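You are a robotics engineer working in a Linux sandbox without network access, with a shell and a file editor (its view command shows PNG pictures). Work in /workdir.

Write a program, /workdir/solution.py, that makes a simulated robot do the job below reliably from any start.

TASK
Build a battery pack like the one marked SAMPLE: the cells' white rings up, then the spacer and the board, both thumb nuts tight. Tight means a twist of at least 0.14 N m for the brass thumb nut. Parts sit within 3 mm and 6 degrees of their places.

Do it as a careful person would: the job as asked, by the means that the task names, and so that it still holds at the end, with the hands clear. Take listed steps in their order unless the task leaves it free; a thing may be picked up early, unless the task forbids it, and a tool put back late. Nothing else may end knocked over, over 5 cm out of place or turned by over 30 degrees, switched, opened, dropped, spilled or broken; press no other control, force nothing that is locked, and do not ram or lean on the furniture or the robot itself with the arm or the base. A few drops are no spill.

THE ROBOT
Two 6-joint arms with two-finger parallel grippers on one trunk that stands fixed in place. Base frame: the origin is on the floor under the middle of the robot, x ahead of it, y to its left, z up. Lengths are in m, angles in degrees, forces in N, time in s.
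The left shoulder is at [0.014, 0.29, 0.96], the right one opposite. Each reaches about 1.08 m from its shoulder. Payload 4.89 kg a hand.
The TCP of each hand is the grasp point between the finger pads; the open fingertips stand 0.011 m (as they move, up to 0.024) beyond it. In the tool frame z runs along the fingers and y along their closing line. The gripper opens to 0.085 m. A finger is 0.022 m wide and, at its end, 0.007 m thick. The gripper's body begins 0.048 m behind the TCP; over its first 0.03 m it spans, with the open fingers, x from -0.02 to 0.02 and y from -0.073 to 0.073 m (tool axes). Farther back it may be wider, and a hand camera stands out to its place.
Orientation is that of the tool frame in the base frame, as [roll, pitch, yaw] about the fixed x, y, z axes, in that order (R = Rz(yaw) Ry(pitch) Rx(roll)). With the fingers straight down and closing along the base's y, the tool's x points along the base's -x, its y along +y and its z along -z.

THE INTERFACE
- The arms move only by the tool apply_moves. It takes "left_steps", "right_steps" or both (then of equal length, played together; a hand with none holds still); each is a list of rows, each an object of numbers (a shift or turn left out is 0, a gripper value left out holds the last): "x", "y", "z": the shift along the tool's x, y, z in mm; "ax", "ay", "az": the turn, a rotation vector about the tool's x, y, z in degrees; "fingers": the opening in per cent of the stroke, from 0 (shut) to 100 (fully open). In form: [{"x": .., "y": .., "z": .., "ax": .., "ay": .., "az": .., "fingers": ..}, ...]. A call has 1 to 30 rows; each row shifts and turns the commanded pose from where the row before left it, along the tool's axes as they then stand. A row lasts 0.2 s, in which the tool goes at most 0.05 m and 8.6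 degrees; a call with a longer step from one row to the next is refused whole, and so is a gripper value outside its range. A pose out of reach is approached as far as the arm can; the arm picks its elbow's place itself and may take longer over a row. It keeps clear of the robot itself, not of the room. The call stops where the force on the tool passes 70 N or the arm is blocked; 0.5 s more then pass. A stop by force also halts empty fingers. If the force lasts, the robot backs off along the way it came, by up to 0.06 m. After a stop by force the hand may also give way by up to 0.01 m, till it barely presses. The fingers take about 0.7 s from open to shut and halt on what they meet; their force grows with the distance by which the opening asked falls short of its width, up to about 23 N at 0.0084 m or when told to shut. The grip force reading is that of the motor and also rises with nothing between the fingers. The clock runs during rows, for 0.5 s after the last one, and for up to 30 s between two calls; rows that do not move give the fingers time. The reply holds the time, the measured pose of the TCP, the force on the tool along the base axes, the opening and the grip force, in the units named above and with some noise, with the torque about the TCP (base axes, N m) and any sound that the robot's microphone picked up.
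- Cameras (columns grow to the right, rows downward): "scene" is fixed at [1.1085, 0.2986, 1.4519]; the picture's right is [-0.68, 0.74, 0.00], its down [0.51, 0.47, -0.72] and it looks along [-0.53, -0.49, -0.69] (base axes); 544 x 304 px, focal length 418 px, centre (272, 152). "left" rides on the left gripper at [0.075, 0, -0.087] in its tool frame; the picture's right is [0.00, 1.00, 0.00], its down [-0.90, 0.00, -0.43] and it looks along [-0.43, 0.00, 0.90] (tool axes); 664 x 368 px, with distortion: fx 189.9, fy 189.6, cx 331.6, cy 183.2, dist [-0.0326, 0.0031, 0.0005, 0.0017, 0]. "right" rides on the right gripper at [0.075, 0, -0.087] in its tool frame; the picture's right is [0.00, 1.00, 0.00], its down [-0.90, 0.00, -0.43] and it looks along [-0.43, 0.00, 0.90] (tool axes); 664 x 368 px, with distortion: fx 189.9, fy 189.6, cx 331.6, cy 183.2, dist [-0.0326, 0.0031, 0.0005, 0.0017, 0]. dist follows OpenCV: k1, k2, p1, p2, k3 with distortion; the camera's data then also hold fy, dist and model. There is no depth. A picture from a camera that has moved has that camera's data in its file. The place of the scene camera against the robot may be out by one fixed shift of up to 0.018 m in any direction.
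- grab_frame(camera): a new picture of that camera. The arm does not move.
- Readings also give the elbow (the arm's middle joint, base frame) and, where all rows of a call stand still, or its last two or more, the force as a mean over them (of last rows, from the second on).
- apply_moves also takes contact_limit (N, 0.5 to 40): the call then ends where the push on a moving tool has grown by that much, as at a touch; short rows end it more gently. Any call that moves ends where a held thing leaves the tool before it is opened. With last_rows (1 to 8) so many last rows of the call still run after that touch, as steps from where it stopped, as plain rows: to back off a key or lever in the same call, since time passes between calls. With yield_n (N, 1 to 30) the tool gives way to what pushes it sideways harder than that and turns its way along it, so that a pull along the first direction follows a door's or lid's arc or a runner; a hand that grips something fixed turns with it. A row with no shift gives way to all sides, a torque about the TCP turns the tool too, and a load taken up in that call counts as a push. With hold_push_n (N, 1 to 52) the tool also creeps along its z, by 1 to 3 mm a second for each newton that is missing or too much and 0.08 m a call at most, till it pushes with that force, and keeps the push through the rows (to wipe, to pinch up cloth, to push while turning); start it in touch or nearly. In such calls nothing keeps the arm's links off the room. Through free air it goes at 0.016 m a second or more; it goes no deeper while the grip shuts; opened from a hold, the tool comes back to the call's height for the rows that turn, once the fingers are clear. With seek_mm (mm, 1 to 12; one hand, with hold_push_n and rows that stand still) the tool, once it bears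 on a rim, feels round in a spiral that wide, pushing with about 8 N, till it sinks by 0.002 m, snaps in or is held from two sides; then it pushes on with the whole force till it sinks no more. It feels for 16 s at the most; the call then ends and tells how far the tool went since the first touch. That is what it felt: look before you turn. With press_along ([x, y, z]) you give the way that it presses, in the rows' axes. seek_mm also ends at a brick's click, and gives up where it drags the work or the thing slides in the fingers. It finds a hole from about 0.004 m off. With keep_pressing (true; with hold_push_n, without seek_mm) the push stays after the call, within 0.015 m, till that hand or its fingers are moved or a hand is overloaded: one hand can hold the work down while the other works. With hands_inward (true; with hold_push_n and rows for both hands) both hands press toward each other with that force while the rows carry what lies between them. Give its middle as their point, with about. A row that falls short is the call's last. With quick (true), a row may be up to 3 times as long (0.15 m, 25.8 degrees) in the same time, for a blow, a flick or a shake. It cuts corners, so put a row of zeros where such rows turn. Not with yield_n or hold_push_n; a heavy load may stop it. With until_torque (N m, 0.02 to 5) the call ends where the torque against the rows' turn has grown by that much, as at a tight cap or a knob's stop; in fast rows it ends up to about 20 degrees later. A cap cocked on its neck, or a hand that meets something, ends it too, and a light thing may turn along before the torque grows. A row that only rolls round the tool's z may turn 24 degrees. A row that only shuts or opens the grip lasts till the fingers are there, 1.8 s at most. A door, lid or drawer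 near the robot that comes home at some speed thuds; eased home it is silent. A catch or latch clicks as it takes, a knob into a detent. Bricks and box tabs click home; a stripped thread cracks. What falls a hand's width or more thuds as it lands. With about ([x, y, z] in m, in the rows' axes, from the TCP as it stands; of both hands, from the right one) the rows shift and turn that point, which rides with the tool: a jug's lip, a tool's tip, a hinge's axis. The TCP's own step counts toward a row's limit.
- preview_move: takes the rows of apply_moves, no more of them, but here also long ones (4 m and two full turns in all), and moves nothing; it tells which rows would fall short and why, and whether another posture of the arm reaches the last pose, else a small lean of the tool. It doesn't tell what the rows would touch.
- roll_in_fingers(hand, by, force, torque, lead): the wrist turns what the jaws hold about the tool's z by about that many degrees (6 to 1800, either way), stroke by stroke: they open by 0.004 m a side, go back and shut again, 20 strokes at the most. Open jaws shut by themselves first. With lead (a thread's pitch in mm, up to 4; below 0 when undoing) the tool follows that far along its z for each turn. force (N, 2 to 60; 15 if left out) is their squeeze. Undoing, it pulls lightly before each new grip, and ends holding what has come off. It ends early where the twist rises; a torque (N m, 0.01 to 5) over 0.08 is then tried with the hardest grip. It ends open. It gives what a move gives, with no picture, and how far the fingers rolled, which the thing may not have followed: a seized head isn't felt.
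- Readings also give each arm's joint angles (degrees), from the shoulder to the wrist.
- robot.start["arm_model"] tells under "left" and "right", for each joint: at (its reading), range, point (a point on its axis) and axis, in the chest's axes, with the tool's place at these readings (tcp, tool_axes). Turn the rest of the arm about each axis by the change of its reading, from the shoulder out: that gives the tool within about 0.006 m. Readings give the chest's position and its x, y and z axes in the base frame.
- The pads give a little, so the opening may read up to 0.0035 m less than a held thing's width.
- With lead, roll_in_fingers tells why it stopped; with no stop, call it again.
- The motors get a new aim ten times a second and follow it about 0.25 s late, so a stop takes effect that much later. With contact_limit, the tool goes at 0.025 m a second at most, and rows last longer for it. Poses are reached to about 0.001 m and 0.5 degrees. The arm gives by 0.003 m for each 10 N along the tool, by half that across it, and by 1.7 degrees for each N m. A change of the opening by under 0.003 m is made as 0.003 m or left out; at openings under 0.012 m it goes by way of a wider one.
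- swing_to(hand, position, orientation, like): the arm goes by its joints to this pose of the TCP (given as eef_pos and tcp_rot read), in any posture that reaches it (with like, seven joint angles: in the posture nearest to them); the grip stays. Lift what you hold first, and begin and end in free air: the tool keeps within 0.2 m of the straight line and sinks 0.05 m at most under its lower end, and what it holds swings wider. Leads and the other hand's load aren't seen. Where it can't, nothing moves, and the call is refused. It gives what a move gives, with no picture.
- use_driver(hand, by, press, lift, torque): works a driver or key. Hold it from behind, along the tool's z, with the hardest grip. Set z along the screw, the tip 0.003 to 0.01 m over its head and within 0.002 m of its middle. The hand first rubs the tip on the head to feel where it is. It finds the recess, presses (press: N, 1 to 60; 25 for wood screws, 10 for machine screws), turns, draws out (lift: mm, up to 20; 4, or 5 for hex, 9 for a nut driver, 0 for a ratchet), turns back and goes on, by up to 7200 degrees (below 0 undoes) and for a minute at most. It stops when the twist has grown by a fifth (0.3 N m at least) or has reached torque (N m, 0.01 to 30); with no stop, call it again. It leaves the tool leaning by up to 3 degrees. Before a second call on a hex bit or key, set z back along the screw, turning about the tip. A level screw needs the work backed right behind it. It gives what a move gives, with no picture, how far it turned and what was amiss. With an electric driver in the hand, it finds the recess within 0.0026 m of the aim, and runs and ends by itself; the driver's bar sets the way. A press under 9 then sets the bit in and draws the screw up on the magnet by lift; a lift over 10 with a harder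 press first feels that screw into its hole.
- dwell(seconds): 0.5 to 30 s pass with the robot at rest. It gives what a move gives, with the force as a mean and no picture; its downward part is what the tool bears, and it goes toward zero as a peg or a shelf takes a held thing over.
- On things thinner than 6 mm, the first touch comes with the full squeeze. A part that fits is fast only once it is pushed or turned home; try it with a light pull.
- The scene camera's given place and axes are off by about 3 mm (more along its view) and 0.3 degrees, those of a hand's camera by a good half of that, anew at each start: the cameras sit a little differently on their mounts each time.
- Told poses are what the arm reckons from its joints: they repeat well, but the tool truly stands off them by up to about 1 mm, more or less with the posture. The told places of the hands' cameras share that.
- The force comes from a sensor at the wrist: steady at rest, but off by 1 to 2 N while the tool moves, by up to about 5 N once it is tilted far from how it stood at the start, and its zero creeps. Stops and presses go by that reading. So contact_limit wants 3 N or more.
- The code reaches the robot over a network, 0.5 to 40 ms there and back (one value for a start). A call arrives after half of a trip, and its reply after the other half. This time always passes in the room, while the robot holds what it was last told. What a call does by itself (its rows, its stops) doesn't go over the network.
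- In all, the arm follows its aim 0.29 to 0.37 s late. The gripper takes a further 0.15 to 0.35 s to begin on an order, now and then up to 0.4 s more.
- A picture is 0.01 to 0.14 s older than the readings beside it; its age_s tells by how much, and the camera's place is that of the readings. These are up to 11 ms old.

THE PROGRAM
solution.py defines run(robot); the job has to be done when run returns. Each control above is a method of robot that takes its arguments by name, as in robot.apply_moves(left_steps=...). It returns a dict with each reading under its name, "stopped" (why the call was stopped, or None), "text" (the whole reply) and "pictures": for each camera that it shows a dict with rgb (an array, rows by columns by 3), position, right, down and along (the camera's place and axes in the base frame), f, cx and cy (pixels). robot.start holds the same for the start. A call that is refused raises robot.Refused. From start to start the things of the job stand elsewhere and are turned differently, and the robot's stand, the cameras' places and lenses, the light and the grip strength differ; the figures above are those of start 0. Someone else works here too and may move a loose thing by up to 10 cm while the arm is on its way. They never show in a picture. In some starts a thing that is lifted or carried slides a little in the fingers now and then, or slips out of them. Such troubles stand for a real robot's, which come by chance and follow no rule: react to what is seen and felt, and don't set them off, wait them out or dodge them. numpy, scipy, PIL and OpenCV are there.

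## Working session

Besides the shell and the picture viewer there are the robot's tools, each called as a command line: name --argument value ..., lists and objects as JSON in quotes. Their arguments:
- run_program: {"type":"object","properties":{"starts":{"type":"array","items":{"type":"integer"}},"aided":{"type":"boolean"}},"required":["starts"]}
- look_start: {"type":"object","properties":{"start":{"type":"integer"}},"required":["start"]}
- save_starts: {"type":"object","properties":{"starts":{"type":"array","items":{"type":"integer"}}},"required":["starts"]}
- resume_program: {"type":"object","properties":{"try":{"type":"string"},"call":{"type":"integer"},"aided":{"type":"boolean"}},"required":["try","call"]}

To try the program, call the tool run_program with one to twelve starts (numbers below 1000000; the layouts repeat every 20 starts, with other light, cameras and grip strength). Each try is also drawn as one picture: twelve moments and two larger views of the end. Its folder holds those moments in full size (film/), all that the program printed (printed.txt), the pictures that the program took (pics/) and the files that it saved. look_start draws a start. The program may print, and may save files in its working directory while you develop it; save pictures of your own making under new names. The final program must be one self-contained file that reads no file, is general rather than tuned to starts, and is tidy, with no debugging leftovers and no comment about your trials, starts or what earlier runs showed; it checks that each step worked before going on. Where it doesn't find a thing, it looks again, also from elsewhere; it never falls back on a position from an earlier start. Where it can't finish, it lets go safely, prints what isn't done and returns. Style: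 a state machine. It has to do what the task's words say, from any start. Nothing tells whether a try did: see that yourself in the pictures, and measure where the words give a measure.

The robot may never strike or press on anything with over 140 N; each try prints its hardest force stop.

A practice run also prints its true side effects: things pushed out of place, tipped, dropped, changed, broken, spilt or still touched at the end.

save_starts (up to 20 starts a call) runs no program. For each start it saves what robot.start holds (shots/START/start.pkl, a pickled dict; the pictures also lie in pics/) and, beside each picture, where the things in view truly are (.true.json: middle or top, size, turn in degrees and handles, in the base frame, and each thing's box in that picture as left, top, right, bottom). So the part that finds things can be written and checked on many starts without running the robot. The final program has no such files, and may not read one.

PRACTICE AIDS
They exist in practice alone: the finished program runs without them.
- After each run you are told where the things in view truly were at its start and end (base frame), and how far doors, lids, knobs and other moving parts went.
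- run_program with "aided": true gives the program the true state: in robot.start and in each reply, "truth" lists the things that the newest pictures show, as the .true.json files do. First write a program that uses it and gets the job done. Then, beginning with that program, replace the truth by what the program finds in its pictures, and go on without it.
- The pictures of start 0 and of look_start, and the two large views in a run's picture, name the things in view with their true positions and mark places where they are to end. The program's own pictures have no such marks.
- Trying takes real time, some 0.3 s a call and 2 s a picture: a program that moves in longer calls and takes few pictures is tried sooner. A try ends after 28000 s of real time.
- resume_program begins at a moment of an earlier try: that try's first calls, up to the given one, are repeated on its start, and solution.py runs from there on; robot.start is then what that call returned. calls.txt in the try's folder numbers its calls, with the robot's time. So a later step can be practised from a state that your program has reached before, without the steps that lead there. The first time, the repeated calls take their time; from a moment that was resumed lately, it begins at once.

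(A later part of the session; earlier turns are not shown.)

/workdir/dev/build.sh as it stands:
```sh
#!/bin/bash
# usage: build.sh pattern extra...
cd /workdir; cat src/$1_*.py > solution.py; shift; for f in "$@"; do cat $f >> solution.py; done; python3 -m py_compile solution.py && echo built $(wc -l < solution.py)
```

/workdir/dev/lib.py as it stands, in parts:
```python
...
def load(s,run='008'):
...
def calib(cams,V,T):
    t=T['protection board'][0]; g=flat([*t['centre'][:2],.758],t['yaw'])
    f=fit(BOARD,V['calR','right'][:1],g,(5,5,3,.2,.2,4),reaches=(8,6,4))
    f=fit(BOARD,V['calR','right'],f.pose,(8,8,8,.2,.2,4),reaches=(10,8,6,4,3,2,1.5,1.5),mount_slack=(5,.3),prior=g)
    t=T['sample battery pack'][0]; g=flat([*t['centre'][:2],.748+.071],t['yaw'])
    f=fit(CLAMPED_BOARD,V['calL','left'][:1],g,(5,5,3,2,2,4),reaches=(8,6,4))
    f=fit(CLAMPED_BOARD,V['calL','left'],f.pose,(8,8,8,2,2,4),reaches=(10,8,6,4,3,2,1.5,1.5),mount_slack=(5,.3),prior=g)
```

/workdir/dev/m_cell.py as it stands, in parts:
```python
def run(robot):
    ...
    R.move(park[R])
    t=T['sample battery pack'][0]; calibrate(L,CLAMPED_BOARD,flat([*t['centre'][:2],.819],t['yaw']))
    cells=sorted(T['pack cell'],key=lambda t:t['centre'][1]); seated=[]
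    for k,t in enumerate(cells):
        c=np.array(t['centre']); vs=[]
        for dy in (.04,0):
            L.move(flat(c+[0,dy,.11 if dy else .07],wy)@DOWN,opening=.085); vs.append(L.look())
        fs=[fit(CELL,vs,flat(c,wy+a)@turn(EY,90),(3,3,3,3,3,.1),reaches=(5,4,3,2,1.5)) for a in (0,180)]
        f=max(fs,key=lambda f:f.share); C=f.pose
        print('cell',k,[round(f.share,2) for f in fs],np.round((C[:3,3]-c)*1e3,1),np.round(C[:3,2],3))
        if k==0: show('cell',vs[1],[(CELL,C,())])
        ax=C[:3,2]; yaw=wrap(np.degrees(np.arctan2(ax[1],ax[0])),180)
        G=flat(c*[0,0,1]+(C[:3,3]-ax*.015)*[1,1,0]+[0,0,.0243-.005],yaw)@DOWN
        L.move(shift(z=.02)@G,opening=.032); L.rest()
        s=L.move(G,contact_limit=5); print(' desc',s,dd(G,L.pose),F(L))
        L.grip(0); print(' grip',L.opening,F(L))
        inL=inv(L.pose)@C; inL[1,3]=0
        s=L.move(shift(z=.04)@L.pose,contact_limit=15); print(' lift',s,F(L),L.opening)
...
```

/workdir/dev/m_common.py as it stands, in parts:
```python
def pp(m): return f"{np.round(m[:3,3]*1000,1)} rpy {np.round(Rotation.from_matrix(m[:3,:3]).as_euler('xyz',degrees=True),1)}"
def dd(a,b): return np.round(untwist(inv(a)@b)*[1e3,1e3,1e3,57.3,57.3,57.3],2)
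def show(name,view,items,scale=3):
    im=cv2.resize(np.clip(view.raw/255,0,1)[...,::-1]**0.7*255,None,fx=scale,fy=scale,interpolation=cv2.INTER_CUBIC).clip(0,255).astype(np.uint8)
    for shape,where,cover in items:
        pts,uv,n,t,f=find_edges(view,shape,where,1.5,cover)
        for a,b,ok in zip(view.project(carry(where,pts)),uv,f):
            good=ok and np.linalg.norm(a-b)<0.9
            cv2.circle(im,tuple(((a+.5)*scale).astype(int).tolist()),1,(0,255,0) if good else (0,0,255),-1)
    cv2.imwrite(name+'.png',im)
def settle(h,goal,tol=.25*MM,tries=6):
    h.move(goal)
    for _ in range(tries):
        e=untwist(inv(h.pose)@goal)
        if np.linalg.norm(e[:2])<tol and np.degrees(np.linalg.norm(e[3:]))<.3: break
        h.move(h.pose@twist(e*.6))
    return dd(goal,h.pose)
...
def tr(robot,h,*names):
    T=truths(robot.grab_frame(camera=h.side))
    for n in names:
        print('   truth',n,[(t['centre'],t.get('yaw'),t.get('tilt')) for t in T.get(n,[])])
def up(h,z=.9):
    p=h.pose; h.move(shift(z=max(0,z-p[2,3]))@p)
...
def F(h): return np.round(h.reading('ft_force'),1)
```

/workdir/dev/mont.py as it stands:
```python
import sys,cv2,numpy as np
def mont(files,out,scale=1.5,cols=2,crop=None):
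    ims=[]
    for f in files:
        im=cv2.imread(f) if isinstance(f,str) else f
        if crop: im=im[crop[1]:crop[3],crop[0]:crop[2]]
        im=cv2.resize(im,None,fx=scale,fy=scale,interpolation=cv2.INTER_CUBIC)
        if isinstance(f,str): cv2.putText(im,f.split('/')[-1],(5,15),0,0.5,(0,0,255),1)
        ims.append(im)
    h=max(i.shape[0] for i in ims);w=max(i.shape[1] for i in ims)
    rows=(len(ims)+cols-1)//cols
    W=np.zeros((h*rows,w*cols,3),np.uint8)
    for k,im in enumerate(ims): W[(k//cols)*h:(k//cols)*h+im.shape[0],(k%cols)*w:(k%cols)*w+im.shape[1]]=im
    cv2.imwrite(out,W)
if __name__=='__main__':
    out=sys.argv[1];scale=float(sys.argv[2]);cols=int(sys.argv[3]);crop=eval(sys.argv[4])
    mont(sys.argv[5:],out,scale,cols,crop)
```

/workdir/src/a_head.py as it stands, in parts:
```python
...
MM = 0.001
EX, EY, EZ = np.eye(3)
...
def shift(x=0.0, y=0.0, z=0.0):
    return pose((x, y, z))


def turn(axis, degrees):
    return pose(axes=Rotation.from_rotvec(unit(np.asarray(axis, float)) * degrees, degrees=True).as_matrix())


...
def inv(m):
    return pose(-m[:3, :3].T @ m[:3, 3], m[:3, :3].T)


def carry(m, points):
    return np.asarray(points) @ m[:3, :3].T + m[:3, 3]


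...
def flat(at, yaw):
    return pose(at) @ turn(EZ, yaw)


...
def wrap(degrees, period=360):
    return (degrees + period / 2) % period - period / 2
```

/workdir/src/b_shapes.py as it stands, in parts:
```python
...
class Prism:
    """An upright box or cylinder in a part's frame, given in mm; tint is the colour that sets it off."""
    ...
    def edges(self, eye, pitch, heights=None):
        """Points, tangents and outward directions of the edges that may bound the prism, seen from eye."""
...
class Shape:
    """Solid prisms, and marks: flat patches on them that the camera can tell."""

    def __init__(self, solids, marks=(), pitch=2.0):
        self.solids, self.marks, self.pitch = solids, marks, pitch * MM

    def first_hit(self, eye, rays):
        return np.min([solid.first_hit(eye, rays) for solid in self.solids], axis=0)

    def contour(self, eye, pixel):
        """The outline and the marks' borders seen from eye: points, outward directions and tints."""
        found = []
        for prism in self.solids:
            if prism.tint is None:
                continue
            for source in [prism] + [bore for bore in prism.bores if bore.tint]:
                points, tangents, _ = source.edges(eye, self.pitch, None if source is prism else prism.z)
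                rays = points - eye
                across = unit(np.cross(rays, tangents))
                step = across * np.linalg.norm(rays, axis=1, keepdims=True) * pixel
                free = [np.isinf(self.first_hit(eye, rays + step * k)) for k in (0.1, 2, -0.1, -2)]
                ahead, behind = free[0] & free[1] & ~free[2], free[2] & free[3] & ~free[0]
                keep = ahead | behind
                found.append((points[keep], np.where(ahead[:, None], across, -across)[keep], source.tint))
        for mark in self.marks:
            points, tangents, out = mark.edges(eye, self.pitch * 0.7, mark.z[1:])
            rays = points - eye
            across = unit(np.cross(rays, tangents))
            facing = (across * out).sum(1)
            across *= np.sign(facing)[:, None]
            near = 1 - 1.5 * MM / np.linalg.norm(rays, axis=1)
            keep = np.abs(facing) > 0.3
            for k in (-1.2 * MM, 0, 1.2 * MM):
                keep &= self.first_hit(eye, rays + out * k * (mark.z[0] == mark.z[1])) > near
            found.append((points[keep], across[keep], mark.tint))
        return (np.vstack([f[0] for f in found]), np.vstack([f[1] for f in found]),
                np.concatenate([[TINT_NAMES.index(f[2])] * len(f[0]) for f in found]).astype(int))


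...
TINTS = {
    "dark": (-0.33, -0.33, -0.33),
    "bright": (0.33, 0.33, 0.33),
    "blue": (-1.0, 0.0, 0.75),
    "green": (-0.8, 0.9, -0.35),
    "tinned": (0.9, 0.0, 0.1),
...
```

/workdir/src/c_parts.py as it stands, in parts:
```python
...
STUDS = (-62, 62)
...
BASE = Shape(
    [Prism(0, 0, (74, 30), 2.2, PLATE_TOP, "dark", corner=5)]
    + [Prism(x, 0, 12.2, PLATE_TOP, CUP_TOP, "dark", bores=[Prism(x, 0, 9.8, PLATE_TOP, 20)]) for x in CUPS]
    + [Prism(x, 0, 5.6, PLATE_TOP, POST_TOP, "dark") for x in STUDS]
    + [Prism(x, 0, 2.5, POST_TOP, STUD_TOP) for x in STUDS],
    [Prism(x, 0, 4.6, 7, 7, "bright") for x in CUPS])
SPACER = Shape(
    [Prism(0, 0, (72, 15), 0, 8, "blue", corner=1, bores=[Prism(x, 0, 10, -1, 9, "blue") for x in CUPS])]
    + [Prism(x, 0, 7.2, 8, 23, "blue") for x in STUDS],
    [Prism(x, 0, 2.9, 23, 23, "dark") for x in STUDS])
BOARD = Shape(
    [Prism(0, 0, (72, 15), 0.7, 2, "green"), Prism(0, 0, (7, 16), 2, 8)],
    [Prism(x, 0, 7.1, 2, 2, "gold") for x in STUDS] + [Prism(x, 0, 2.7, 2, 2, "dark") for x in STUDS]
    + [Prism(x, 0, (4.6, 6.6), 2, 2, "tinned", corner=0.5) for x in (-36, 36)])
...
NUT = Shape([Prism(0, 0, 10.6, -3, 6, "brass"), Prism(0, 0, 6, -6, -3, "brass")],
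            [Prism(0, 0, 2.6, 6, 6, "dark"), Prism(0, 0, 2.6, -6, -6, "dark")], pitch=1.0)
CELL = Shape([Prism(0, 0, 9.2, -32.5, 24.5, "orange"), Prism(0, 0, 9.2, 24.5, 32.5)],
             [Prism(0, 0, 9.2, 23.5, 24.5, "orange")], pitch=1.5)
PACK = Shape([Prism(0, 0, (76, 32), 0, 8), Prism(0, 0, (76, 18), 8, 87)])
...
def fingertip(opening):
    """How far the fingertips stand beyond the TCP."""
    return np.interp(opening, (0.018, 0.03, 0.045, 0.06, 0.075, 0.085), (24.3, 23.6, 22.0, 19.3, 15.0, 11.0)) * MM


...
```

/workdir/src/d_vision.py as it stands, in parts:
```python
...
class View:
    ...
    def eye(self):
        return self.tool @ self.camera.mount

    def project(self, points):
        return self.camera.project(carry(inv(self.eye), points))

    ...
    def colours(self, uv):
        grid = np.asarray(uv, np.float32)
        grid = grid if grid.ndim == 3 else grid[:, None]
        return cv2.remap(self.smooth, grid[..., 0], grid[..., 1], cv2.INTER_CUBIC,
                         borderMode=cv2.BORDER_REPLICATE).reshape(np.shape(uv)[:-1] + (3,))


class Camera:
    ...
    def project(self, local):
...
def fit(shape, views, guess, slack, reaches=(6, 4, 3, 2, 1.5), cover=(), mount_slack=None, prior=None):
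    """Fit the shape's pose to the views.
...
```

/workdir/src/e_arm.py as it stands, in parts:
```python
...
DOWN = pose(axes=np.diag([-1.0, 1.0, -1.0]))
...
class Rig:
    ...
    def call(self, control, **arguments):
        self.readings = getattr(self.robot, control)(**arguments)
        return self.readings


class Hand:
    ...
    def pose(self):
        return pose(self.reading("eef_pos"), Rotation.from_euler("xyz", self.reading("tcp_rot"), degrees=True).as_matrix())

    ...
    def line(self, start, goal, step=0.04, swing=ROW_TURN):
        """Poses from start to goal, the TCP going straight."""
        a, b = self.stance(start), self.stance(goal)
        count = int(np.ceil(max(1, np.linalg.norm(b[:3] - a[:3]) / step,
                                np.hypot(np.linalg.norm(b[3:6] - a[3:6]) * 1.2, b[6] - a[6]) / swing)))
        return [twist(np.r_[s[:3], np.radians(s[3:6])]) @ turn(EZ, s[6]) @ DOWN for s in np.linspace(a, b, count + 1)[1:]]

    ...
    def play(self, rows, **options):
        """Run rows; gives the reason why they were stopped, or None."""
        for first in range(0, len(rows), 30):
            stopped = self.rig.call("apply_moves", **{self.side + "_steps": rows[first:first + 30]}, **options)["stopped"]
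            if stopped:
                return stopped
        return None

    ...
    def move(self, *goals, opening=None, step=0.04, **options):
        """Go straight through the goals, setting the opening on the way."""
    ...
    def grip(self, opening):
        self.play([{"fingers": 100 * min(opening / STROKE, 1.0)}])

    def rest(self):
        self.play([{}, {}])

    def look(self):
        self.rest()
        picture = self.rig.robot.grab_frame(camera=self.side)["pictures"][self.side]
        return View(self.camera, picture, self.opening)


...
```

View /workdir/v/a.png

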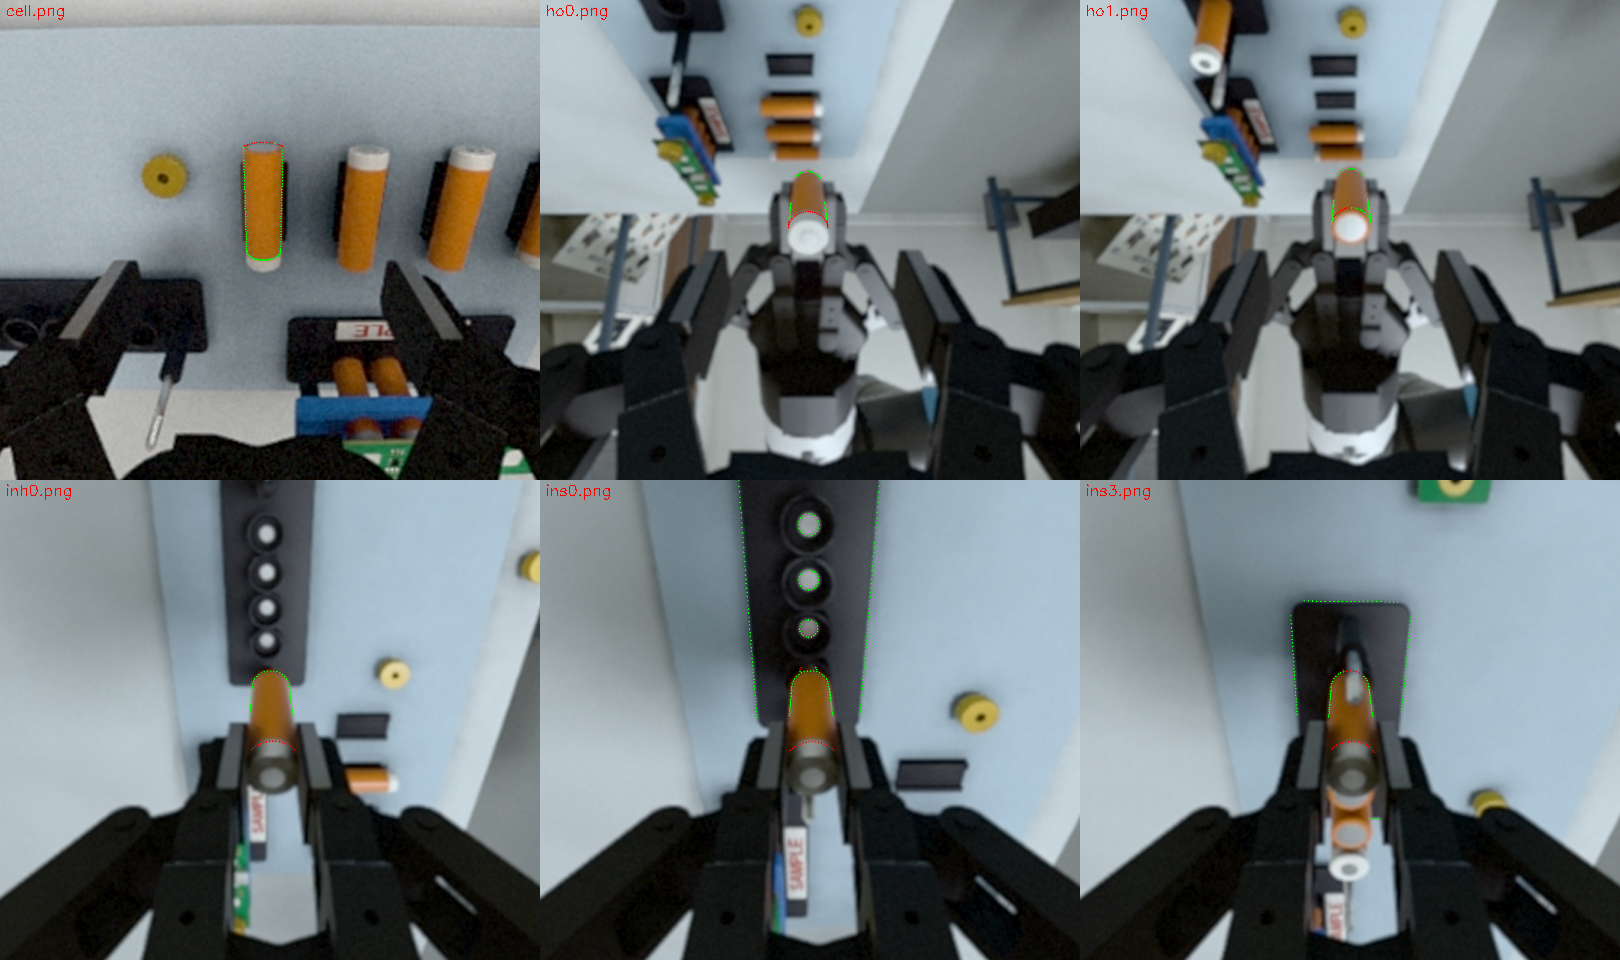

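View /workdir/runs/009_start14/film.png

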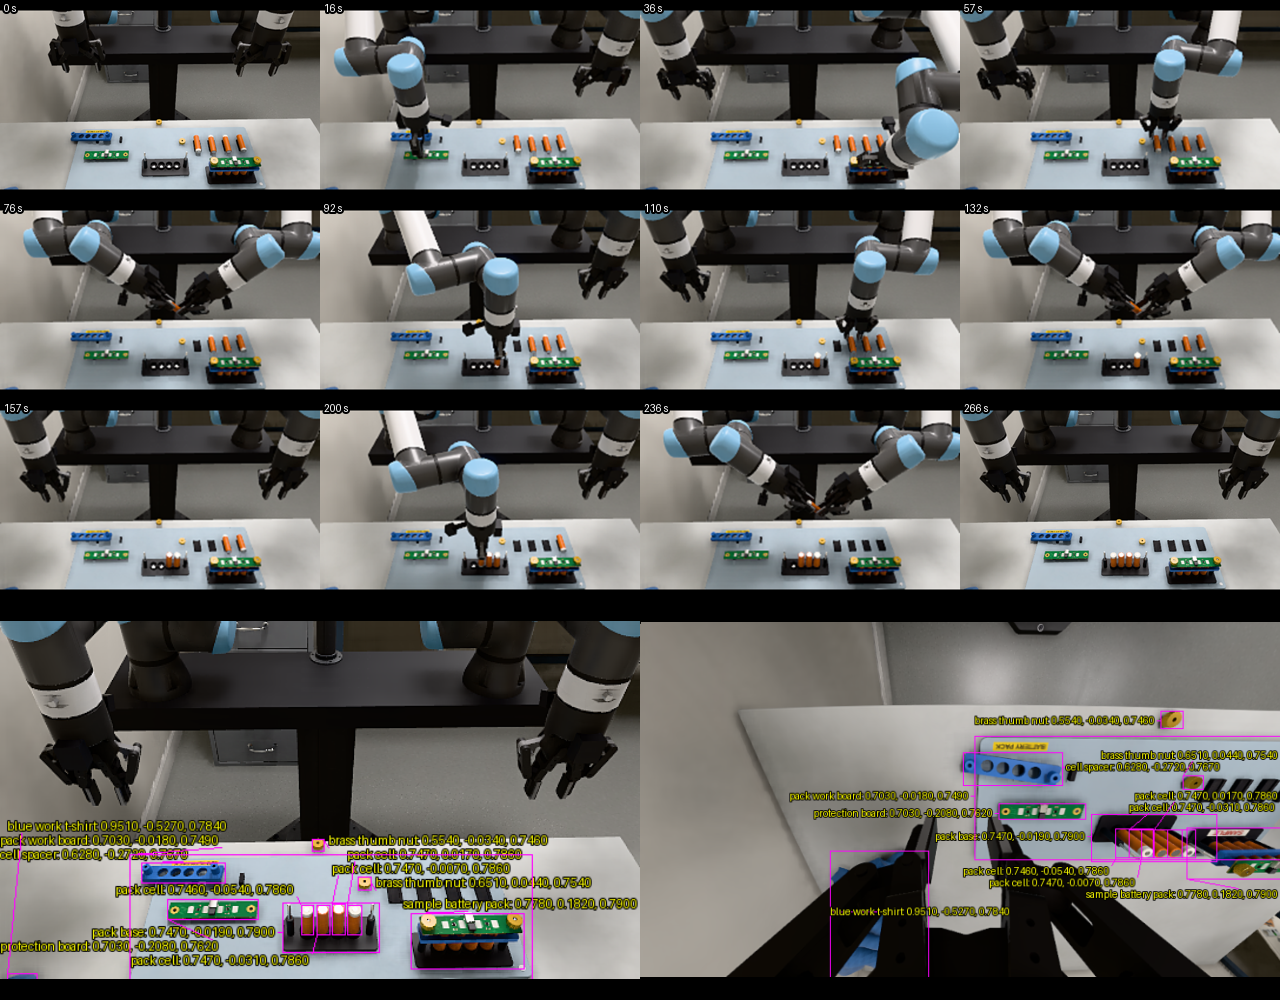

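```bash
cd /workdir; cat > dev/o5.py <<'E'
exec(open('/workdir/dev/lib.py').read())
ims=[]
for s in (0,1,5,17):
    d,cams,V,T=load(s); calib(cams,V,T)
    v=V['cell','left'][0]; wy=T['pack work board'][0]['yaw']+90
    for t in sorted(T['pack cell'],key=lambda t:t['centre'][1])[:3]:
        C=flat(t['centre'],wy)
        x,y=np.mgrid[-45:45:.25,-20:20:.25]*MM
        z=np.sqrt(np.maximum(.0092**2-y*y,0))
        col=v.colours(v.project(carry(C,np.stack([x,y,z],-1))))
        im=(np.clip(col/1.5,0,1)[...,::-1]**.8*255).astype(np.uint8).copy()
        for k in range(-45,46,5): cv2.line(im,(0,(k+45)*4),(8 if k else 20,(k+45)*4),(0,0,255),1)
        ims.append(im)
        p=col[:,70:90].mean(1); o=p@TINTS['orange']; xs=x[:,0]*1e3
        h=(o.max()+np.median(o[:20]))/2; i=np.where(o>h*.9)[0]
        print(s,'orange',xs[i[0]],xs[i[-1]],xs[i[-1]]-xs[i[0]],'red',np.round(p[[20,32,44,56,64,-64,-56,-44,-32,-20],0],2))
mont(ims,'v/a.png',1,12)
E
python3 dev/o5.py
```

```text
0 orange -32.5 24.25 56.75 red [0.78 0.76 0.77 1.18 1.28 1.31 1.05 0.78 0.79 0.8 ]
0 orange -24.0 31.5 55.5 red [0.74 0.68 0.7  1.22 1.36 0.99 0.88 0.6  0.56 0.59]
0 orange -23.25 32.5 55.75 red [0.7  0.64 0.66 0.95 1.25 1.11 1.04 0.69 0.57 0.59]
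1 orange -35.0 21.25 56.25 red [0.76 0.74 0.97 1.03 1.03 0.9  0.77 0.77 0.78 0.78]
1 orange -26.000000000000004 29.0 55.0 red [0.68 0.7  0.97 1.04 1.04 0.7  0.59 0.54 0.55 0.57]
1 orange -26.25 29.25 55.5 red [0.6  0.63 0.91 1.04 1.04 0.75 0.58 0.53 0.53 0.54]
5 orange -33.5 23.25 56.75 red [0.85 0.83 0.9  1.12 1.14 1.07 0.88 0.84 0.83 0.82]
5 orange -25.0 30.0 55.0 red [0.78 0.74 0.79 1.2  1.25 0.82 0.7  0.56 0.56 0.59]
5 orange -25.0 30.25 55.25 red [0.67 0.59 0.66 1.13 1.18 0.89 0.7  0.53 0.52 0.54]
17 orange -34.75 22.5 57.25 red [0.86 0.83 0.96 1.01 1.01 1.   0.94 0.89 0.9  0.89]
17 orange -25.500000000000004 30.0 55.5 red [0.79 0.77 0.94 1.   1.   0.86 0.71 0.56 0.58 0.6 ]
17 orange -26.000000000000004 29.750000000000004 55.75000000000001 red [0.67 0.68 0.96 1.   1.01 0.84 0.64 0.51 0.51 0.52]
```

View /workdir/v/a.png

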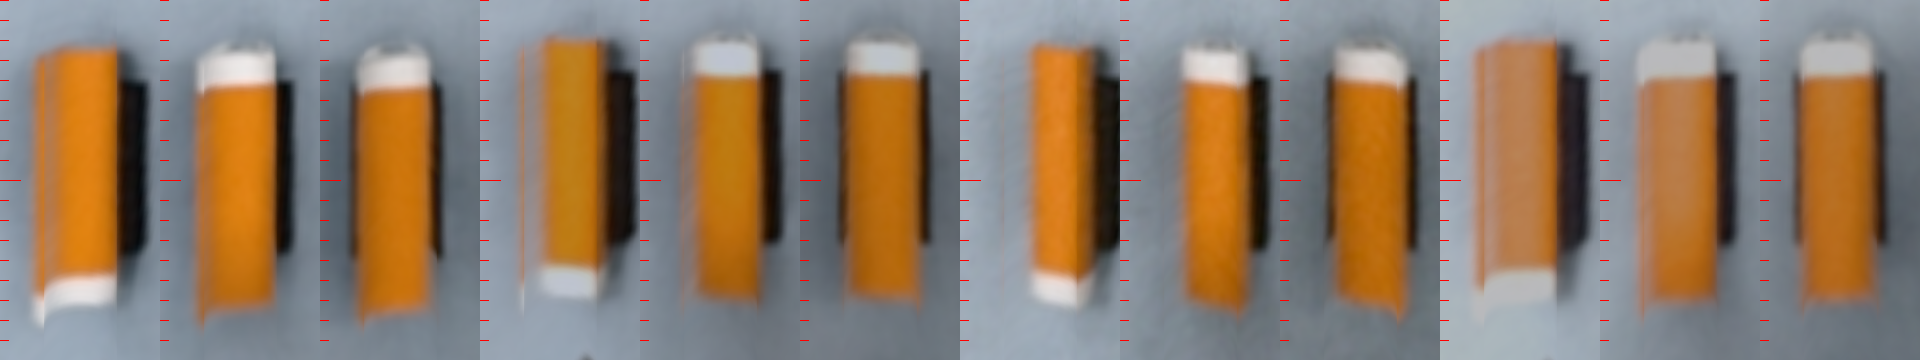

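```bash
cd /workdir; python3 - <<'E'
s=open('src/b_shapes.py').read()
s=s.replace('''            points, tangents, out = mark.edges(eye, self.pitch * 0.7, mark.z[1:])
''','''            points, tangents, out = mark.edges(eye, self.pitch * 0.7, mark.z[1:])
            band = mark.z[0] < mark.z[1]
            out = np.tile(EZ, (len(out), 1)) if band else out
''').replace('''out * k * (mark.z[0] == mark.z[1]))''','''out * k)''').replace('''"""Solid prisms, and marks: flat patches on them that the camera can tell."""''','''"""Solid prisms, and marks that the camera can tell on them: flat patches, or the upper edges of bands."""''')
open('src/b_shapes.py','w').write(s)
s=open('src/c_parts.py').read()
s=s.replace('''CELL = Shape([Prism(0, 0, 9.2, -32.5, 24.5, "orange"), Prism(0, 0, 9.2, 24.5, 32.5)],
             [Prism(0, 0, 9.2, 23.5, 24.5, "orange")], pitch=1.5)''','''CELL = Shape([Prism(0, 0, 9.2, -32.5, 24, "orange"), Prism(0, 0, 9.2, 24, 32.5)],
             [Prism(0, 0, 9.2, 0, 24, "orange")], pitch=1.5)''')
open('src/c_parts.py','w').write(s)
s=open('dev/m_cell.py').read()
s=s.replace('''        f=max(fs,key=lambda f:f.share); C=f.pose
''','''        def ring(C):
            e=vs[1].eye[:3,3]; ps=carry(C,[[0,0,z*MM] for z in (26.5,28,29.5)])+[0,0,.009]
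            return vs[1].colours(vs[1].project(ps))[:,0].mean()
        fs=[fit(CELL,vs,f.pose,(3,3,3,3,3,.1),reaches=(5,4,3,2,1.5)) for f in fs]
        f=max(fs,key=lambda f:ring(f.pose)); C=f.pose; print([ring(f.pose) for f in fs])
''')
s+='''
    def lay(name,shape,t,z0,zseat,opening,tipz):
        g=flat([*t['centre'][:2],z0],t['yaw']); vs=[]
        for dx in (-.04,0):
            R.move(flat(g[:3,3]+[dx,0,.11 if dx else .08],wrap(t['yaw']-90,180)+90)@DOWN,opening=.085); vs.append(R.look())
        f=fit(shape,vs,g,(10,10,8,10,10,8),reaches=(12,10,8,6,4,3,2,1.5)); P=f.pose; print(name,pp(P),f.share)
        G=P@shift(0,0,tipz+fingertip(.03))@turn(EZ,180 if P[1,0]<0 else 0)@DOWN
        R.move(G@shift(z=-.025),opening=opening); R.rest()
        s=R.move(G,contact_limit=5); print(' desc',s,dd(G,R.pose),F(R))
        R.grip(0); print(' grip',R.opening,F(R))
        held=inv(R.pose)@P; held[1,3]=0
        s=R.move(shift(z=.03)@R.pose,contact_limit=15); print(' lift',s,F(R),R.opening)
        v=R.look(); f=fit(shape,[v],v.tool@held,(2,1,2,2,3,1),reaches=(5,4,3,2,1.5)); print(' in hand',dd(v.tool@held,f.pose),f.share,f.count)
        show(name+'0',v,[(shape,f.pose,())]); held=inv(v.tool)@f.pose
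        up(R,.9)
        BB=B if B[:3,0]@P[:3,0]>0 else B@turn(EZ,180)
        R.move(shift(z=.092-zseat)@BB@shift(z=zseat)@inv(held)); v=R.look()
        f=fit(shape,[v],v.tool@held,(2,1,2,2,3,1),reaches=(3,2,1.5)); print(' in hand',dd(v.tool@held,f.pose),f.share,f.count)
        cov=[(shape,f.pose)]+seated
        fb=fit(BASE,[v],BB,(3,3,.3,.1,.1,3),reaches=(4,3,2,1.5),cover=cov); print(' base',dd(BB,fb.pose),fb.share,fb.count)
        show(name+'1',v,[(shape,f.pose,()),(BASE,fb.pose,cov)])
        seat=fb.pose@shift(z=zseat); G=seat@inv(held)
        print(' settle',settle(R,shift(z=.088-zseat)@G),F(R))
        for z in np.arange(.082-zseat,-.006,-.005):
            s=R.move(shift(z=z)@G,contact_limit=5,step=.002); print(' down',round(z*1e3),s and 'stop',dd(G,R.pose),F(R))
            if s: break
        s=R.play([{}]*10,hold_push_n=10); print(' push',s,dd(G,R.pose),F(R),R.opening)
        R.grip(.045); up(R,.9); tr(robot,R,name,'pack base'); seated.append((shape,seat))
    t=T['cell spacer'][0]; lay('cell spacer',SPACER,t,t['centre'][2]-.0115,.048,.042,.0005)
    t=T['protection board'][0]; lay('protection board',BOARD,t,.758,.071,.042,-.003)
    for k,t in enumerate(T['brass thumb nut']):
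        c=np.array(t['centre']); vs=[]
        for dx,yaw in ((0,90),(0,0)):
            R.move(flat(c+[0,0,.11 if yaw else .06],yaw)@DOWN,opening=.085); vs.append(R.look())
        f=fit(NUT,vs,pose(c),(4,4,3,3,3,.1),reaches=(6,4,3,2,1.5)); N=f.pose; print('nut',pp(N),c,f.share)
        show(f'nut{k}a',vs[1],[(NUT,N,())]); N=pose(N[:3,3])
        G=flat(N[:3,3]+[0,0,.024-.002],0)@DOWN
        R.move(G@shift(z=-.02),opening=.034); R.rest()
        s=R.move(G,contact_limit=5); print(' desc',s,dd(G,R.pose),F(R))
        R.grip(0); print(' grip',R.opening,F(R))
        held=inv(R.pose)@N; held[1,3]=0
        R.move(shift(z=.02)@R.pose); up(R,.89)
        S=B@shift(STUDS[k]*MM,0,.079); yaw=-90 if S[1,3]<B[1,3] else 90
        R.move(shift(z=.02)@flat(S[:3,3],0)@inv(held)); v=R.look()
        f=fit(NUT,[v],v.tool@held,(1.5,.7,.7,2,3,.1),reaches=(3,2,1.5)); print(' in hand',dd(v.tool@held,f.pose),f.share,f.count)
        fb=fit(BOARD,[v],seated[-1][1],(3,3,.5,.2,.2,3),reaches=(4,3,2,1.5),cover=[(NUT,f.pose)]); print(' board',dd(seated[-1][1],fb.pose),fb.share,fb.count)
        cov=[(NUT,f.pose)]+seated
        f2=fit(BASE,[v],B,(3,3,.3,.1,.1,3),reaches=(4,3,2,1.5),cover=cov); print(' base',dd(B,f2.pose),f2.share,f2.count)
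        show(f'nut{k}b',v,[(NUT,f.pose,()),(BOARD,fb.pose,[(NUT,f.pose)]),(BASE,f2.pose,cov)])
        held=inv(v.tool)@pose(f.pose[:3,3]); B=f2.pose; S=B@shift(STUDS[k]*MM,0,.079)
        G=flat(S[:3,3],0)@inv(held)
        print(' settle',settle(R,shift(z=.014)@G),F(R))
        s=R.move(G,contact_limit=4,step=.001); print(' down',s and 'stop',dd(G,R.pose),F(R))
        for i in range(4):
            r=rig.call('roll_in_fingers',hand='right',by=1800,lead=.8,torque=.2); print(' roll',r['stopped'],dd(G,R.pose),F(R),r['text'][-330:] if i else r['text'],list(r))
            tr(robot,R,'brass thumb nut','pack base')
        up(R,.9)
    R.move(park[R])
'''
open('dev/m_all.py','w').write(s)
E
dev/build.sh '[a-e]' dev/m_common.py dev/m_all.py
```

```text
built 797
```

run_program --starts '[14]' --aided true

```text
start 14: the program ran to its end; ended at 608 s after 315 calls; force stops 0; side effects: none; picture: runs/010_start14/film.png
truly, at the start (base frame, m): pack base middle [0.748, -0.018, 0.79], turned -90.0 degrees; pack cell middle [0.668, 0.243, 0.761], turned 90.0 degrees; pack cell middle [0.668, 0.193, 0.761], turned 90.0 degrees; pack cell middle [0.668, 0.143, 0.761], turned 90.0 degrees; pack cell middle [0.668, 0.093, 0.761], turned 90.0 degrees; cell spacer middle [0.628, -0.272, 0.767], turned -97.0 degrees; protection board middle [0.703, -0.208, 0.762], turned -90.0 degrees; brass thumb nut middle [0.651, 0.044, 0.754], turned -109.0 degrees; brass thumb nut middle [0.554, -0.034, 0.746], turned 135.0 degrees; sample battery pack middle [0.778, 0.182, 0.79], turned -90.0 degrees; pack work board middle [0.703, -0.018, 0.749], turned -90.0 degrees
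truly, at the end (base frame, m): pack base middle [0.799, -0.122, 0.789], turned 140.0 degrees; pack cell middle [0.771, -0.099, 0.786], turned 132.0 degrees; pack cell middle [0.789, -0.114, 0.786], turned 133.0 degrees; pack cell middle [0.808, -0.13, 0.785], turned 132.0 degrees; pack cell middle [0.826, -0.145, 0.784], turned 131.0 degrees; cell spacer middle [0.799, -0.122, 0.806], turned 140.0 degrees; protection board middle [0.8, -0.122, 0.822], turned 140.0 degrees; brass thumb nut middle [0.652, 0.043, 0.754], turned -108.0 degrees; brass thumb nut middle [0.752, -0.082, 0.827], turned -153.0 degrees; sample battery pack middle [0.778, 0.182, 0.79], turned -90.0 degrees; pack work board middle [0.703, -0.018, 0.749], turned -90.0 degrees; blue work t-shirt middle [0.951, -0.527, 0.784], its own corners (two of the hem, then the upper outer ends) [[0.942, -0.433, 0.743], [0.97, -0.538, 0.742], [0.821, -0.446, 0.752], [1.01, -0.458, 0.741]], the middle of its top edge [0.918, -0.637, 0.745], 12% lying open
right_tcp_rot', 'right_ft_force', 'right_mean force', 'right_wrist_torque', 'right_grip_width', 'right_grip_force', 'right_joint angles', 'right_elbow', 'chest position', 'chest axes', 'fingers rolled', 'strokes', 'truth', 'pictures']
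   truth brass thumb nut [([0.652, 0.043, 0.754], -108.0, 0), ([0.748, -0.08, 0.827], 15.0, 0)]
   truth pack base [([0.746, -0.018, 0.79], -88.0, 0)]
 roll the twist at the wrist rose to the torque asked for [-1.04 -0.85 -5.44  1.08  0.26 73.87] [1.9 0.5 0.5] dth: 0.032
right_grip_force: 0.1
right_joint angles: [16.4, 45.7, 0.0, 68.2, 113.0, 90.5, 90.2]
right_elbow: [0.35, -0.3269, 1.2572]
chest position: [-0.0001, 0.0001, 0.96]
chest axes: [[1.0, 0.0, 0.0], [0.0, 1.0, 0.0], [0.0, 0.0, 1.0]]
fingers rolled: 514.0
strokes: 5
stopped: the twist at the wrist rose to the torque asked for ['stopped', 'text', 'time_s', 'left_eef_pos', 'left_tcp_rot', 'left_ft_force', 'left_mean force', 'left_wrist_torque', 'left_grip_width', 'left_grip_force', 'left_joint angles', 'left_elbow', 'right_eef_pos', 'right_tcp_rot', 'right_ft_force', 'right_mean force', 'right_wrist_torque', 'right_grip_width', 'right_grip_force', 'right_joint angles', 'right_elbow', 'chest position', 'chest axes', 'fingers rolled', 'strokes', 'truth', 'pictures']
   truth brass thumb nut [([0.652, 0.043, 0.754], -108.0, 0), ([0.752, -0.081, 0.827], -145.0, 2)]
   truth pack base [([0.798, -0.12, 0.789], 140.0, 2)]
 roll the twist at the wrist rose to the torque asked for [-1.540e+00 -7.500e-01 -5.640e+00  1.230e+00  3.000e-02  8.297e+01] [ 0.5 -0.3  0.4] width: 0.0325
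right_grip_force: 0.0
right_joint angles: [16.4, 45.8, 0.0, 68.0, 112.8, 90.6, 99.4]
right_elbow: [0.35, -0.3269, 1.256]
chest position: [-0.0001, 0.0001, 0.96]
chest axes: [[1.0, 0.0, 0.0], [0.0, 1.0, 0.0], [0.0, 0.0, 1.0]]
fingers rolled: 1.0
strokes: 2
stopped: the twist at the wrist rose to the torque asked for ['stopped', 'text', 'time_s', 'left_eef_pos', 'left_tcp_rot', 'left_ft_force', 'left_mean force', 'left_wrist_torque', 'left_grip_width', 'left_grip_force', 'left_joint angles', 'left_elbow', 'right_eef_pos', 'right_tcp_rot', 'right_ft_force', 'right_mean force', 'right_wrist_torque', 'right_grip_width', 'right_grip_force', 'right_joint angles', 'right_elbow', 'chest position', 'chest axes', 'fingers rolled', 'strokes', 'truth', 'pictures']
   truth brass thumb nut [([0.652, 0.043, 0.754], -108.0, 0), ([0.752, -0.082, 0.827], -153.0, 2)]
   truth pack base [([0.799, -0.122, 0.789], 140.0, 2)]
```

```bash
cd /workdir; sed -n '/^cell spacer/,$p' runs/010_start14/printed.txt | grep -v '^right_\|^chest\|^left_' | cut -c1-260 | head -120; cd runs/010_start14; python3 ../../dev/mont.py ../../v/a.png 0.55 4 "(550,100,1450,1000)" "cell spacer0.png" "cell spacer1.png" "protection board0.png" "protection board1.png" nut0a.png nut0b.png nut1a.png nut1b.png
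```

```text
cell spacer [ 628.2 -269.8  755.6] rpy [  3.2   7.7 -96.6] 0.8462757527733756
 desc None [-0.14 -0.17  0.9   0.15  0.04 -0.  ] [0.1 0.1 0.7]
 grip 0.03 [0.  0.3 0.5]
 lift None [ 0.6  0.5 -0.1] 0.03
 in hand [ 1.02 -0.12  0.61 -1.35  0.38  0.12] 0.88 176
 in hand [ 0.16 -0.13  0.23 -0.51 -0.35 -0.08] 0.8656716417910447 174
 base [ 0.32  0.    0.   -0.   -0.    0.25] 1.0 46
 settle [ 0.23  0.36 -0.05  0.21 -0.15 -0.03] [0.1 0.1 0.7]
 down 34 None [ 2.000e-02 -1.670e+00 -3.561e+01  2.100e-01 -3.500e-01 -2.000e-02] [-0.4 -1.9  2.9]
 down 29 None [  0.45  -0.66 -27.63  -0.3    0.16   0.46] [ 0.2 -0.7  0.6]
 down 24 None [  0.12  -0.95 -23.43  -0.29   0.25   0.06] [ 0.5 -2.6  1.1]
 down 19 None [  0.19  -0.44 -19.44   0.31   0.14  -0.34] [ 1.8 -0.3  0.3]
 down 14 None [  0.24  -0.3  -13.84  -0.09  -0.25  -0.03] [ 1.9 -0.1  0. ]
 down 9 None [-0.4  -0.37 -8.64 -0.09 -0.25  0.07] [ 0.7 -1.  -0.1]
 down 4 None [-0.22 -0.37 -4.84 -0.09  0.25  0.06] [ 0.3 -0.2  1. ]
 down -1 None [-0.25  0.02 -1.55  0.61 -0.24  0.17] [ 1.5 -0.1  4.3]
 push None [-0.25 -0.27 -1.24  0.51 -0.15 -0.03] [-1.4  1.  10.7] 0.03
   truth cell spacer [([0.747, -0.017, 0.807], -90.0, 0)]
   truth pack base [([0.747, -0.017, 0.79], -90.0, 0)]
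protection board [ 703.  -207.9  758.3] rpy [ -0.5   0.4 -90. ] 0.9576271186440678
 desc None [-0.14  0.4  -0.28 -0.15 -0.17 -0.04] [1.3 0.4 0.6]
 grip 0.03 [1.2 0.3 0.4]
 lift None [0.6 0.5 0.1] 0.03
 in hand [ 1.01  0.21  0.04  0.61 -0.05 -0.01] 0.974025974025974 225
 in hand [ 0.14  0.11  0.27  0.88 -0.2   0.01] 0.9698275862068966 225
 base [ 0.14  0.08  0.   -0.    0.    0.26] 1.0 98
 settle [-0.78 -0.11 -0.59  0.08 -0.11  0.16] [-0.1  0.2 -0.2]
 down 11 None [  0.09   0.13 -10.79   0.07   0.39   0.16] [0.8 0.6 1.3]
 down 6 None [-0.1   0.56 -5.48 -0.23 -0.   -0.04] [ 0.9  0.1 -0.5]
 down 1 None [ 0.22  0.21 -1.19 -0.23 -0.1  -0.04] [1.5 0.3 1.1]
 down -4 stop [ 0.02  0.09 -0.39  0.37 -0.4  -0.14] [0.5 0.4 0.9]
 push None [-0.08 -0.21 -0.29  0.37 -0.3  -0.14] [-1.6  1.1 10.4] 0.03
   truth protection board [([0.747, -0.017, 0.823], -89.0, 0)]
   truth pack base [([0.747, -0.017, 0.79], -90.0, 0)]
nut [651.1  44.1 755.1] rpy [ 0.2 -1.4 -0. ] [0.651 0.044 0.754] 0.8623853211009175
 desc None [ 0.49 -0.26  0.31 -0.    0.1  -0.  ] [0.5 0.9 0.2]
 grip 0.0208 [ 0.4  0.2 -0.3]
 in hand [0. 0. 0. 0. 0. 0.] 0.0 0
 board [-0.97  0.21  0.03 -0.05 -0.04 -0.07] 0.8713692946058091 210
 base [-0.64  0.54 -0.08  0.    0.01  0.26] 1.0 90
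 settle [-0.02  0.04 -0.54 -0.01 -0.07  0.  ] [0.2 0.3 0.6]
 down stop [-0.51 -0.26 -7.14 -0.01 -0.07  0.  ] [0.9 1.3 1.2]
 roll the grip shut on nothing [ -0.51  -0.06  -7.14   0.38   0.22 -50.  ] [0.1 0.3 0.5] time_s: 386.7
fingers rolled: 310.0
strokes: 3
stopped: the grip shut on nothing ['stopped', 'text', 'time_s', 'left_eef_pos', 'left_tcp_rot', 'left_ft_force', 'left_mean force', 'left_wrist_torque', 'left_grip_width', 'left_grip_force', 'left_joint angles', 'left_elbow', 'right_eef_pos', 'right_tcp_rot', 
   truth brass thumb nut [([0.652, 0.043, 0.754], -108.0, 0), ([0.554, -0.034, 0.746], 135.0, 0)]
   truth pack base [([0.748, -0.017, 0.79], -89.0, 0)]
 roll the grip shut on nothing [ -0.51  -0.06  -7.14   0.38   0.22 -50.  ] [-0.1  0.6  0.6]  -0.03, -0.01]
fingers rolled: 0.0
strokes: 0
stopped: the grip shut on nothing ['stopped', 'text', 'time_s', 'left_eef_pos', 'left_tcp_rot', 'left_ft_force', 'left_wrist_torque', 'left_grip_width', 'left_grip_force', 'left_joint angles', 'left_elbow', 'right_eef_pos', 'right_tcp_rot', 'right_ft_force', '
   truth brass thumb nut [([0.652, 0.043, 0.754], -108.0, 0), ([0.554, -0.034, 0.746], 135.0, 0)]
   truth pack base [([0.748, -0.017, 0.79], -89.0, 0)]
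 roll the jaws are shut, and hold nothing [ -0.51  -0.06  -7.14   0.38   0.22 -50.  ] [0.  0.4 0.6] .0]
fingers rolled: 0.0
strokes: 0
stopped: the jaws are shut, and hold nothing ['stopped', 'text', 'time_s', 'left_eef_pos', 'left_tcp_rot', 'left_ft_force', 'left_mean force', 'left_wrist_torque', 'left_grip_width', 'left_grip_force', 'left_joint angles', 'left_elbow', 'right_eef_pos', 'right
   truth brass thumb nut [([0.652, 0.043, 0.754], -108.0, 0), ([0.554, -0.034, 0.746], 135.0, 0)]
   truth pack base [([0.748, -0.017, 0.79], -89.0, 0)]
 roll the jaws are shut, and hold nothing [ -0.51  -0.06  -7.14   0.38   0.22 -50.  ] [0.  0.5 0.4] 02]
fingers rolled: 0.0
strokes: 0
stopped: the jaws are shut, and hold nothing ['stopped', 'text', 'time_s', 'left_eef_pos', 'left_tcp_rot', 'left_ft_force', 'left_mean force', 'left_wrist_torque', 'left_grip_width', 'left_grip_force', 'left_joint angles', 'left_elbow', 'right_eef_pos', 'right
   truth brass thumb nut [([0.652, 0.043, 0.754], -108.0, 0), ([0.554, -0.034, 0.746], 135.0, 0)]
   truth pack base [([0.748, -0.017, 0.79], -89.0, 0)]
nut [554.4 -34.1 746.8] rpy [ 0.4 -1.  -0. ] [ 0.554 -0.034  0.746] 0.8944954128440367
 desc None [-0.13  0.61  0.05 -0.    0.1  -0.  ] [1.1 0.3 0.3]
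 grip 0.0215 [0.8 0.5 0.6]
 in hand [-0.57  0.09 -0.2   0.31  1.17 -0.  ] 0.9701492537313433 65
 board [-1.73  0.62  0.35 -0.05  0.11  0.45] 0.7510548523206751 178
 base [-0.24  0.56  0.    0.    0.    0.05] 1.0 89
 settle [-0.23 -0.04 -0.54  0.03 -0.03  0.06] [0.2 0.8 0.4]
 down stop [ 0.36 -0.45 -9.84  0.03 -0.03  0.06] [ 0.   0.1 -0.9]
 roll None [ 6.0000e-02 -1.2500e+00 -7.4400e+00  7.2000e-01  8.0000e-02  1.3017e+02] [0.9 0.4 0.2] time_s: 476.0
fingers rolled: 1030.0
strokes: 7 ['stopped', 'text', 'time_s', 'left_eef_pos', 'left_tcp_rot', 'left_ft_force', 'left_mean force', 'left_wrist_torque', 'left_grip_width', 'left_grip_force', 'left_joint angles', 'left_elbow', 'right_eef_pos', 'right_tcp_rot', 'right_ft_force', 'righ
   truth brass thumb nut [([0.652, 0.043, 0.754], -108.0, 0), ([0.749, -0.08, 0.829], -165.0, 0)]
   truth pack base [([0.747, -0.018, 0.79], -88.0, 0)]
 roll None [ 1.5700e+00 -2.0400e+00 -5.7400e+00  7.2000e-01  8.0000e-02  1.3027e+02] [0.8 0.3 0.1] 5, 0.03]
fingers rolled: 900.0
strokes: 6 ['stopped', 'text', 'time_s', 'left_eef_pos', 'left_tcp_rot', 'left_ft_force', 'left_mean force', 'left_wrist_torque', 'left_grip_width', 'left_grip_force', 'left_joint angles', 'left_elbow', 'right_eef_pos', 'right_tcp_rot', 'right_ft_force', 'righ
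   truth brass thumb nut [([0.652, 0.043, 0.754], -108.0, 0), ([0.748, -0.08, 0.827], 15.0, 0)]
   truth pack base [([0.746, -0.018, 0.79], -88.0, 0)]
 roll the twist at the wrist rose to the torque asked for [-1.04 -0.85 -5.44  1.08  0.26 73.87] [1.9 0.5 0.5] dth: 0.032
fingers rolled: 514.0
strokes: 5
stopped: the twist at the wrist rose to the torque asked for ['stopped', 'text', 'time_s', 'left_eef_pos', 'left_tcp_rot', 'left_ft_force', 'left_mean force', 'left_wrist_torque', 'left_grip_width', 'left_grip_force', 'left_joint angles', 'left_elbow', 'right_
   truth brass thumb nut [([0.652, 0.043, 0.754], -108.0, 0), ([0.752, -0.081, 0.827], -145.0, 2)]
   truth pack base [([0.798, -0.12, 0.789], 140.0, 2)]
 roll the twist at the wrist rose to the torque asked for [-1.540e+00 -7.500e-01 -5.640e+00  1.230e+00  3.000e-02  8.297e+01] [ 0.5 -0.3  0.4] width: 0.0325
fingers rolled: 1.0
strokes: 2
stopped: the twist at the wrist rose to the torque asked for ['stopped', 'text', 'time_s', 'left_eef_pos', 'left_tcp_rot', 'left_ft_force', 'left_mean force', 'left_wrist_torque', 'left_grip_width', 'left_grip_force', 'left_joint angles', 'left_elbow', 'right_
   truth brass thumb nut [([0.652, 0.043, 0.754], -108.0, 0), ([0.752, -0.082, 0.827], -153.0, 2)]
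   truth pack base [([0.799, -0.122, 0.789], 140.0, 2)]
```

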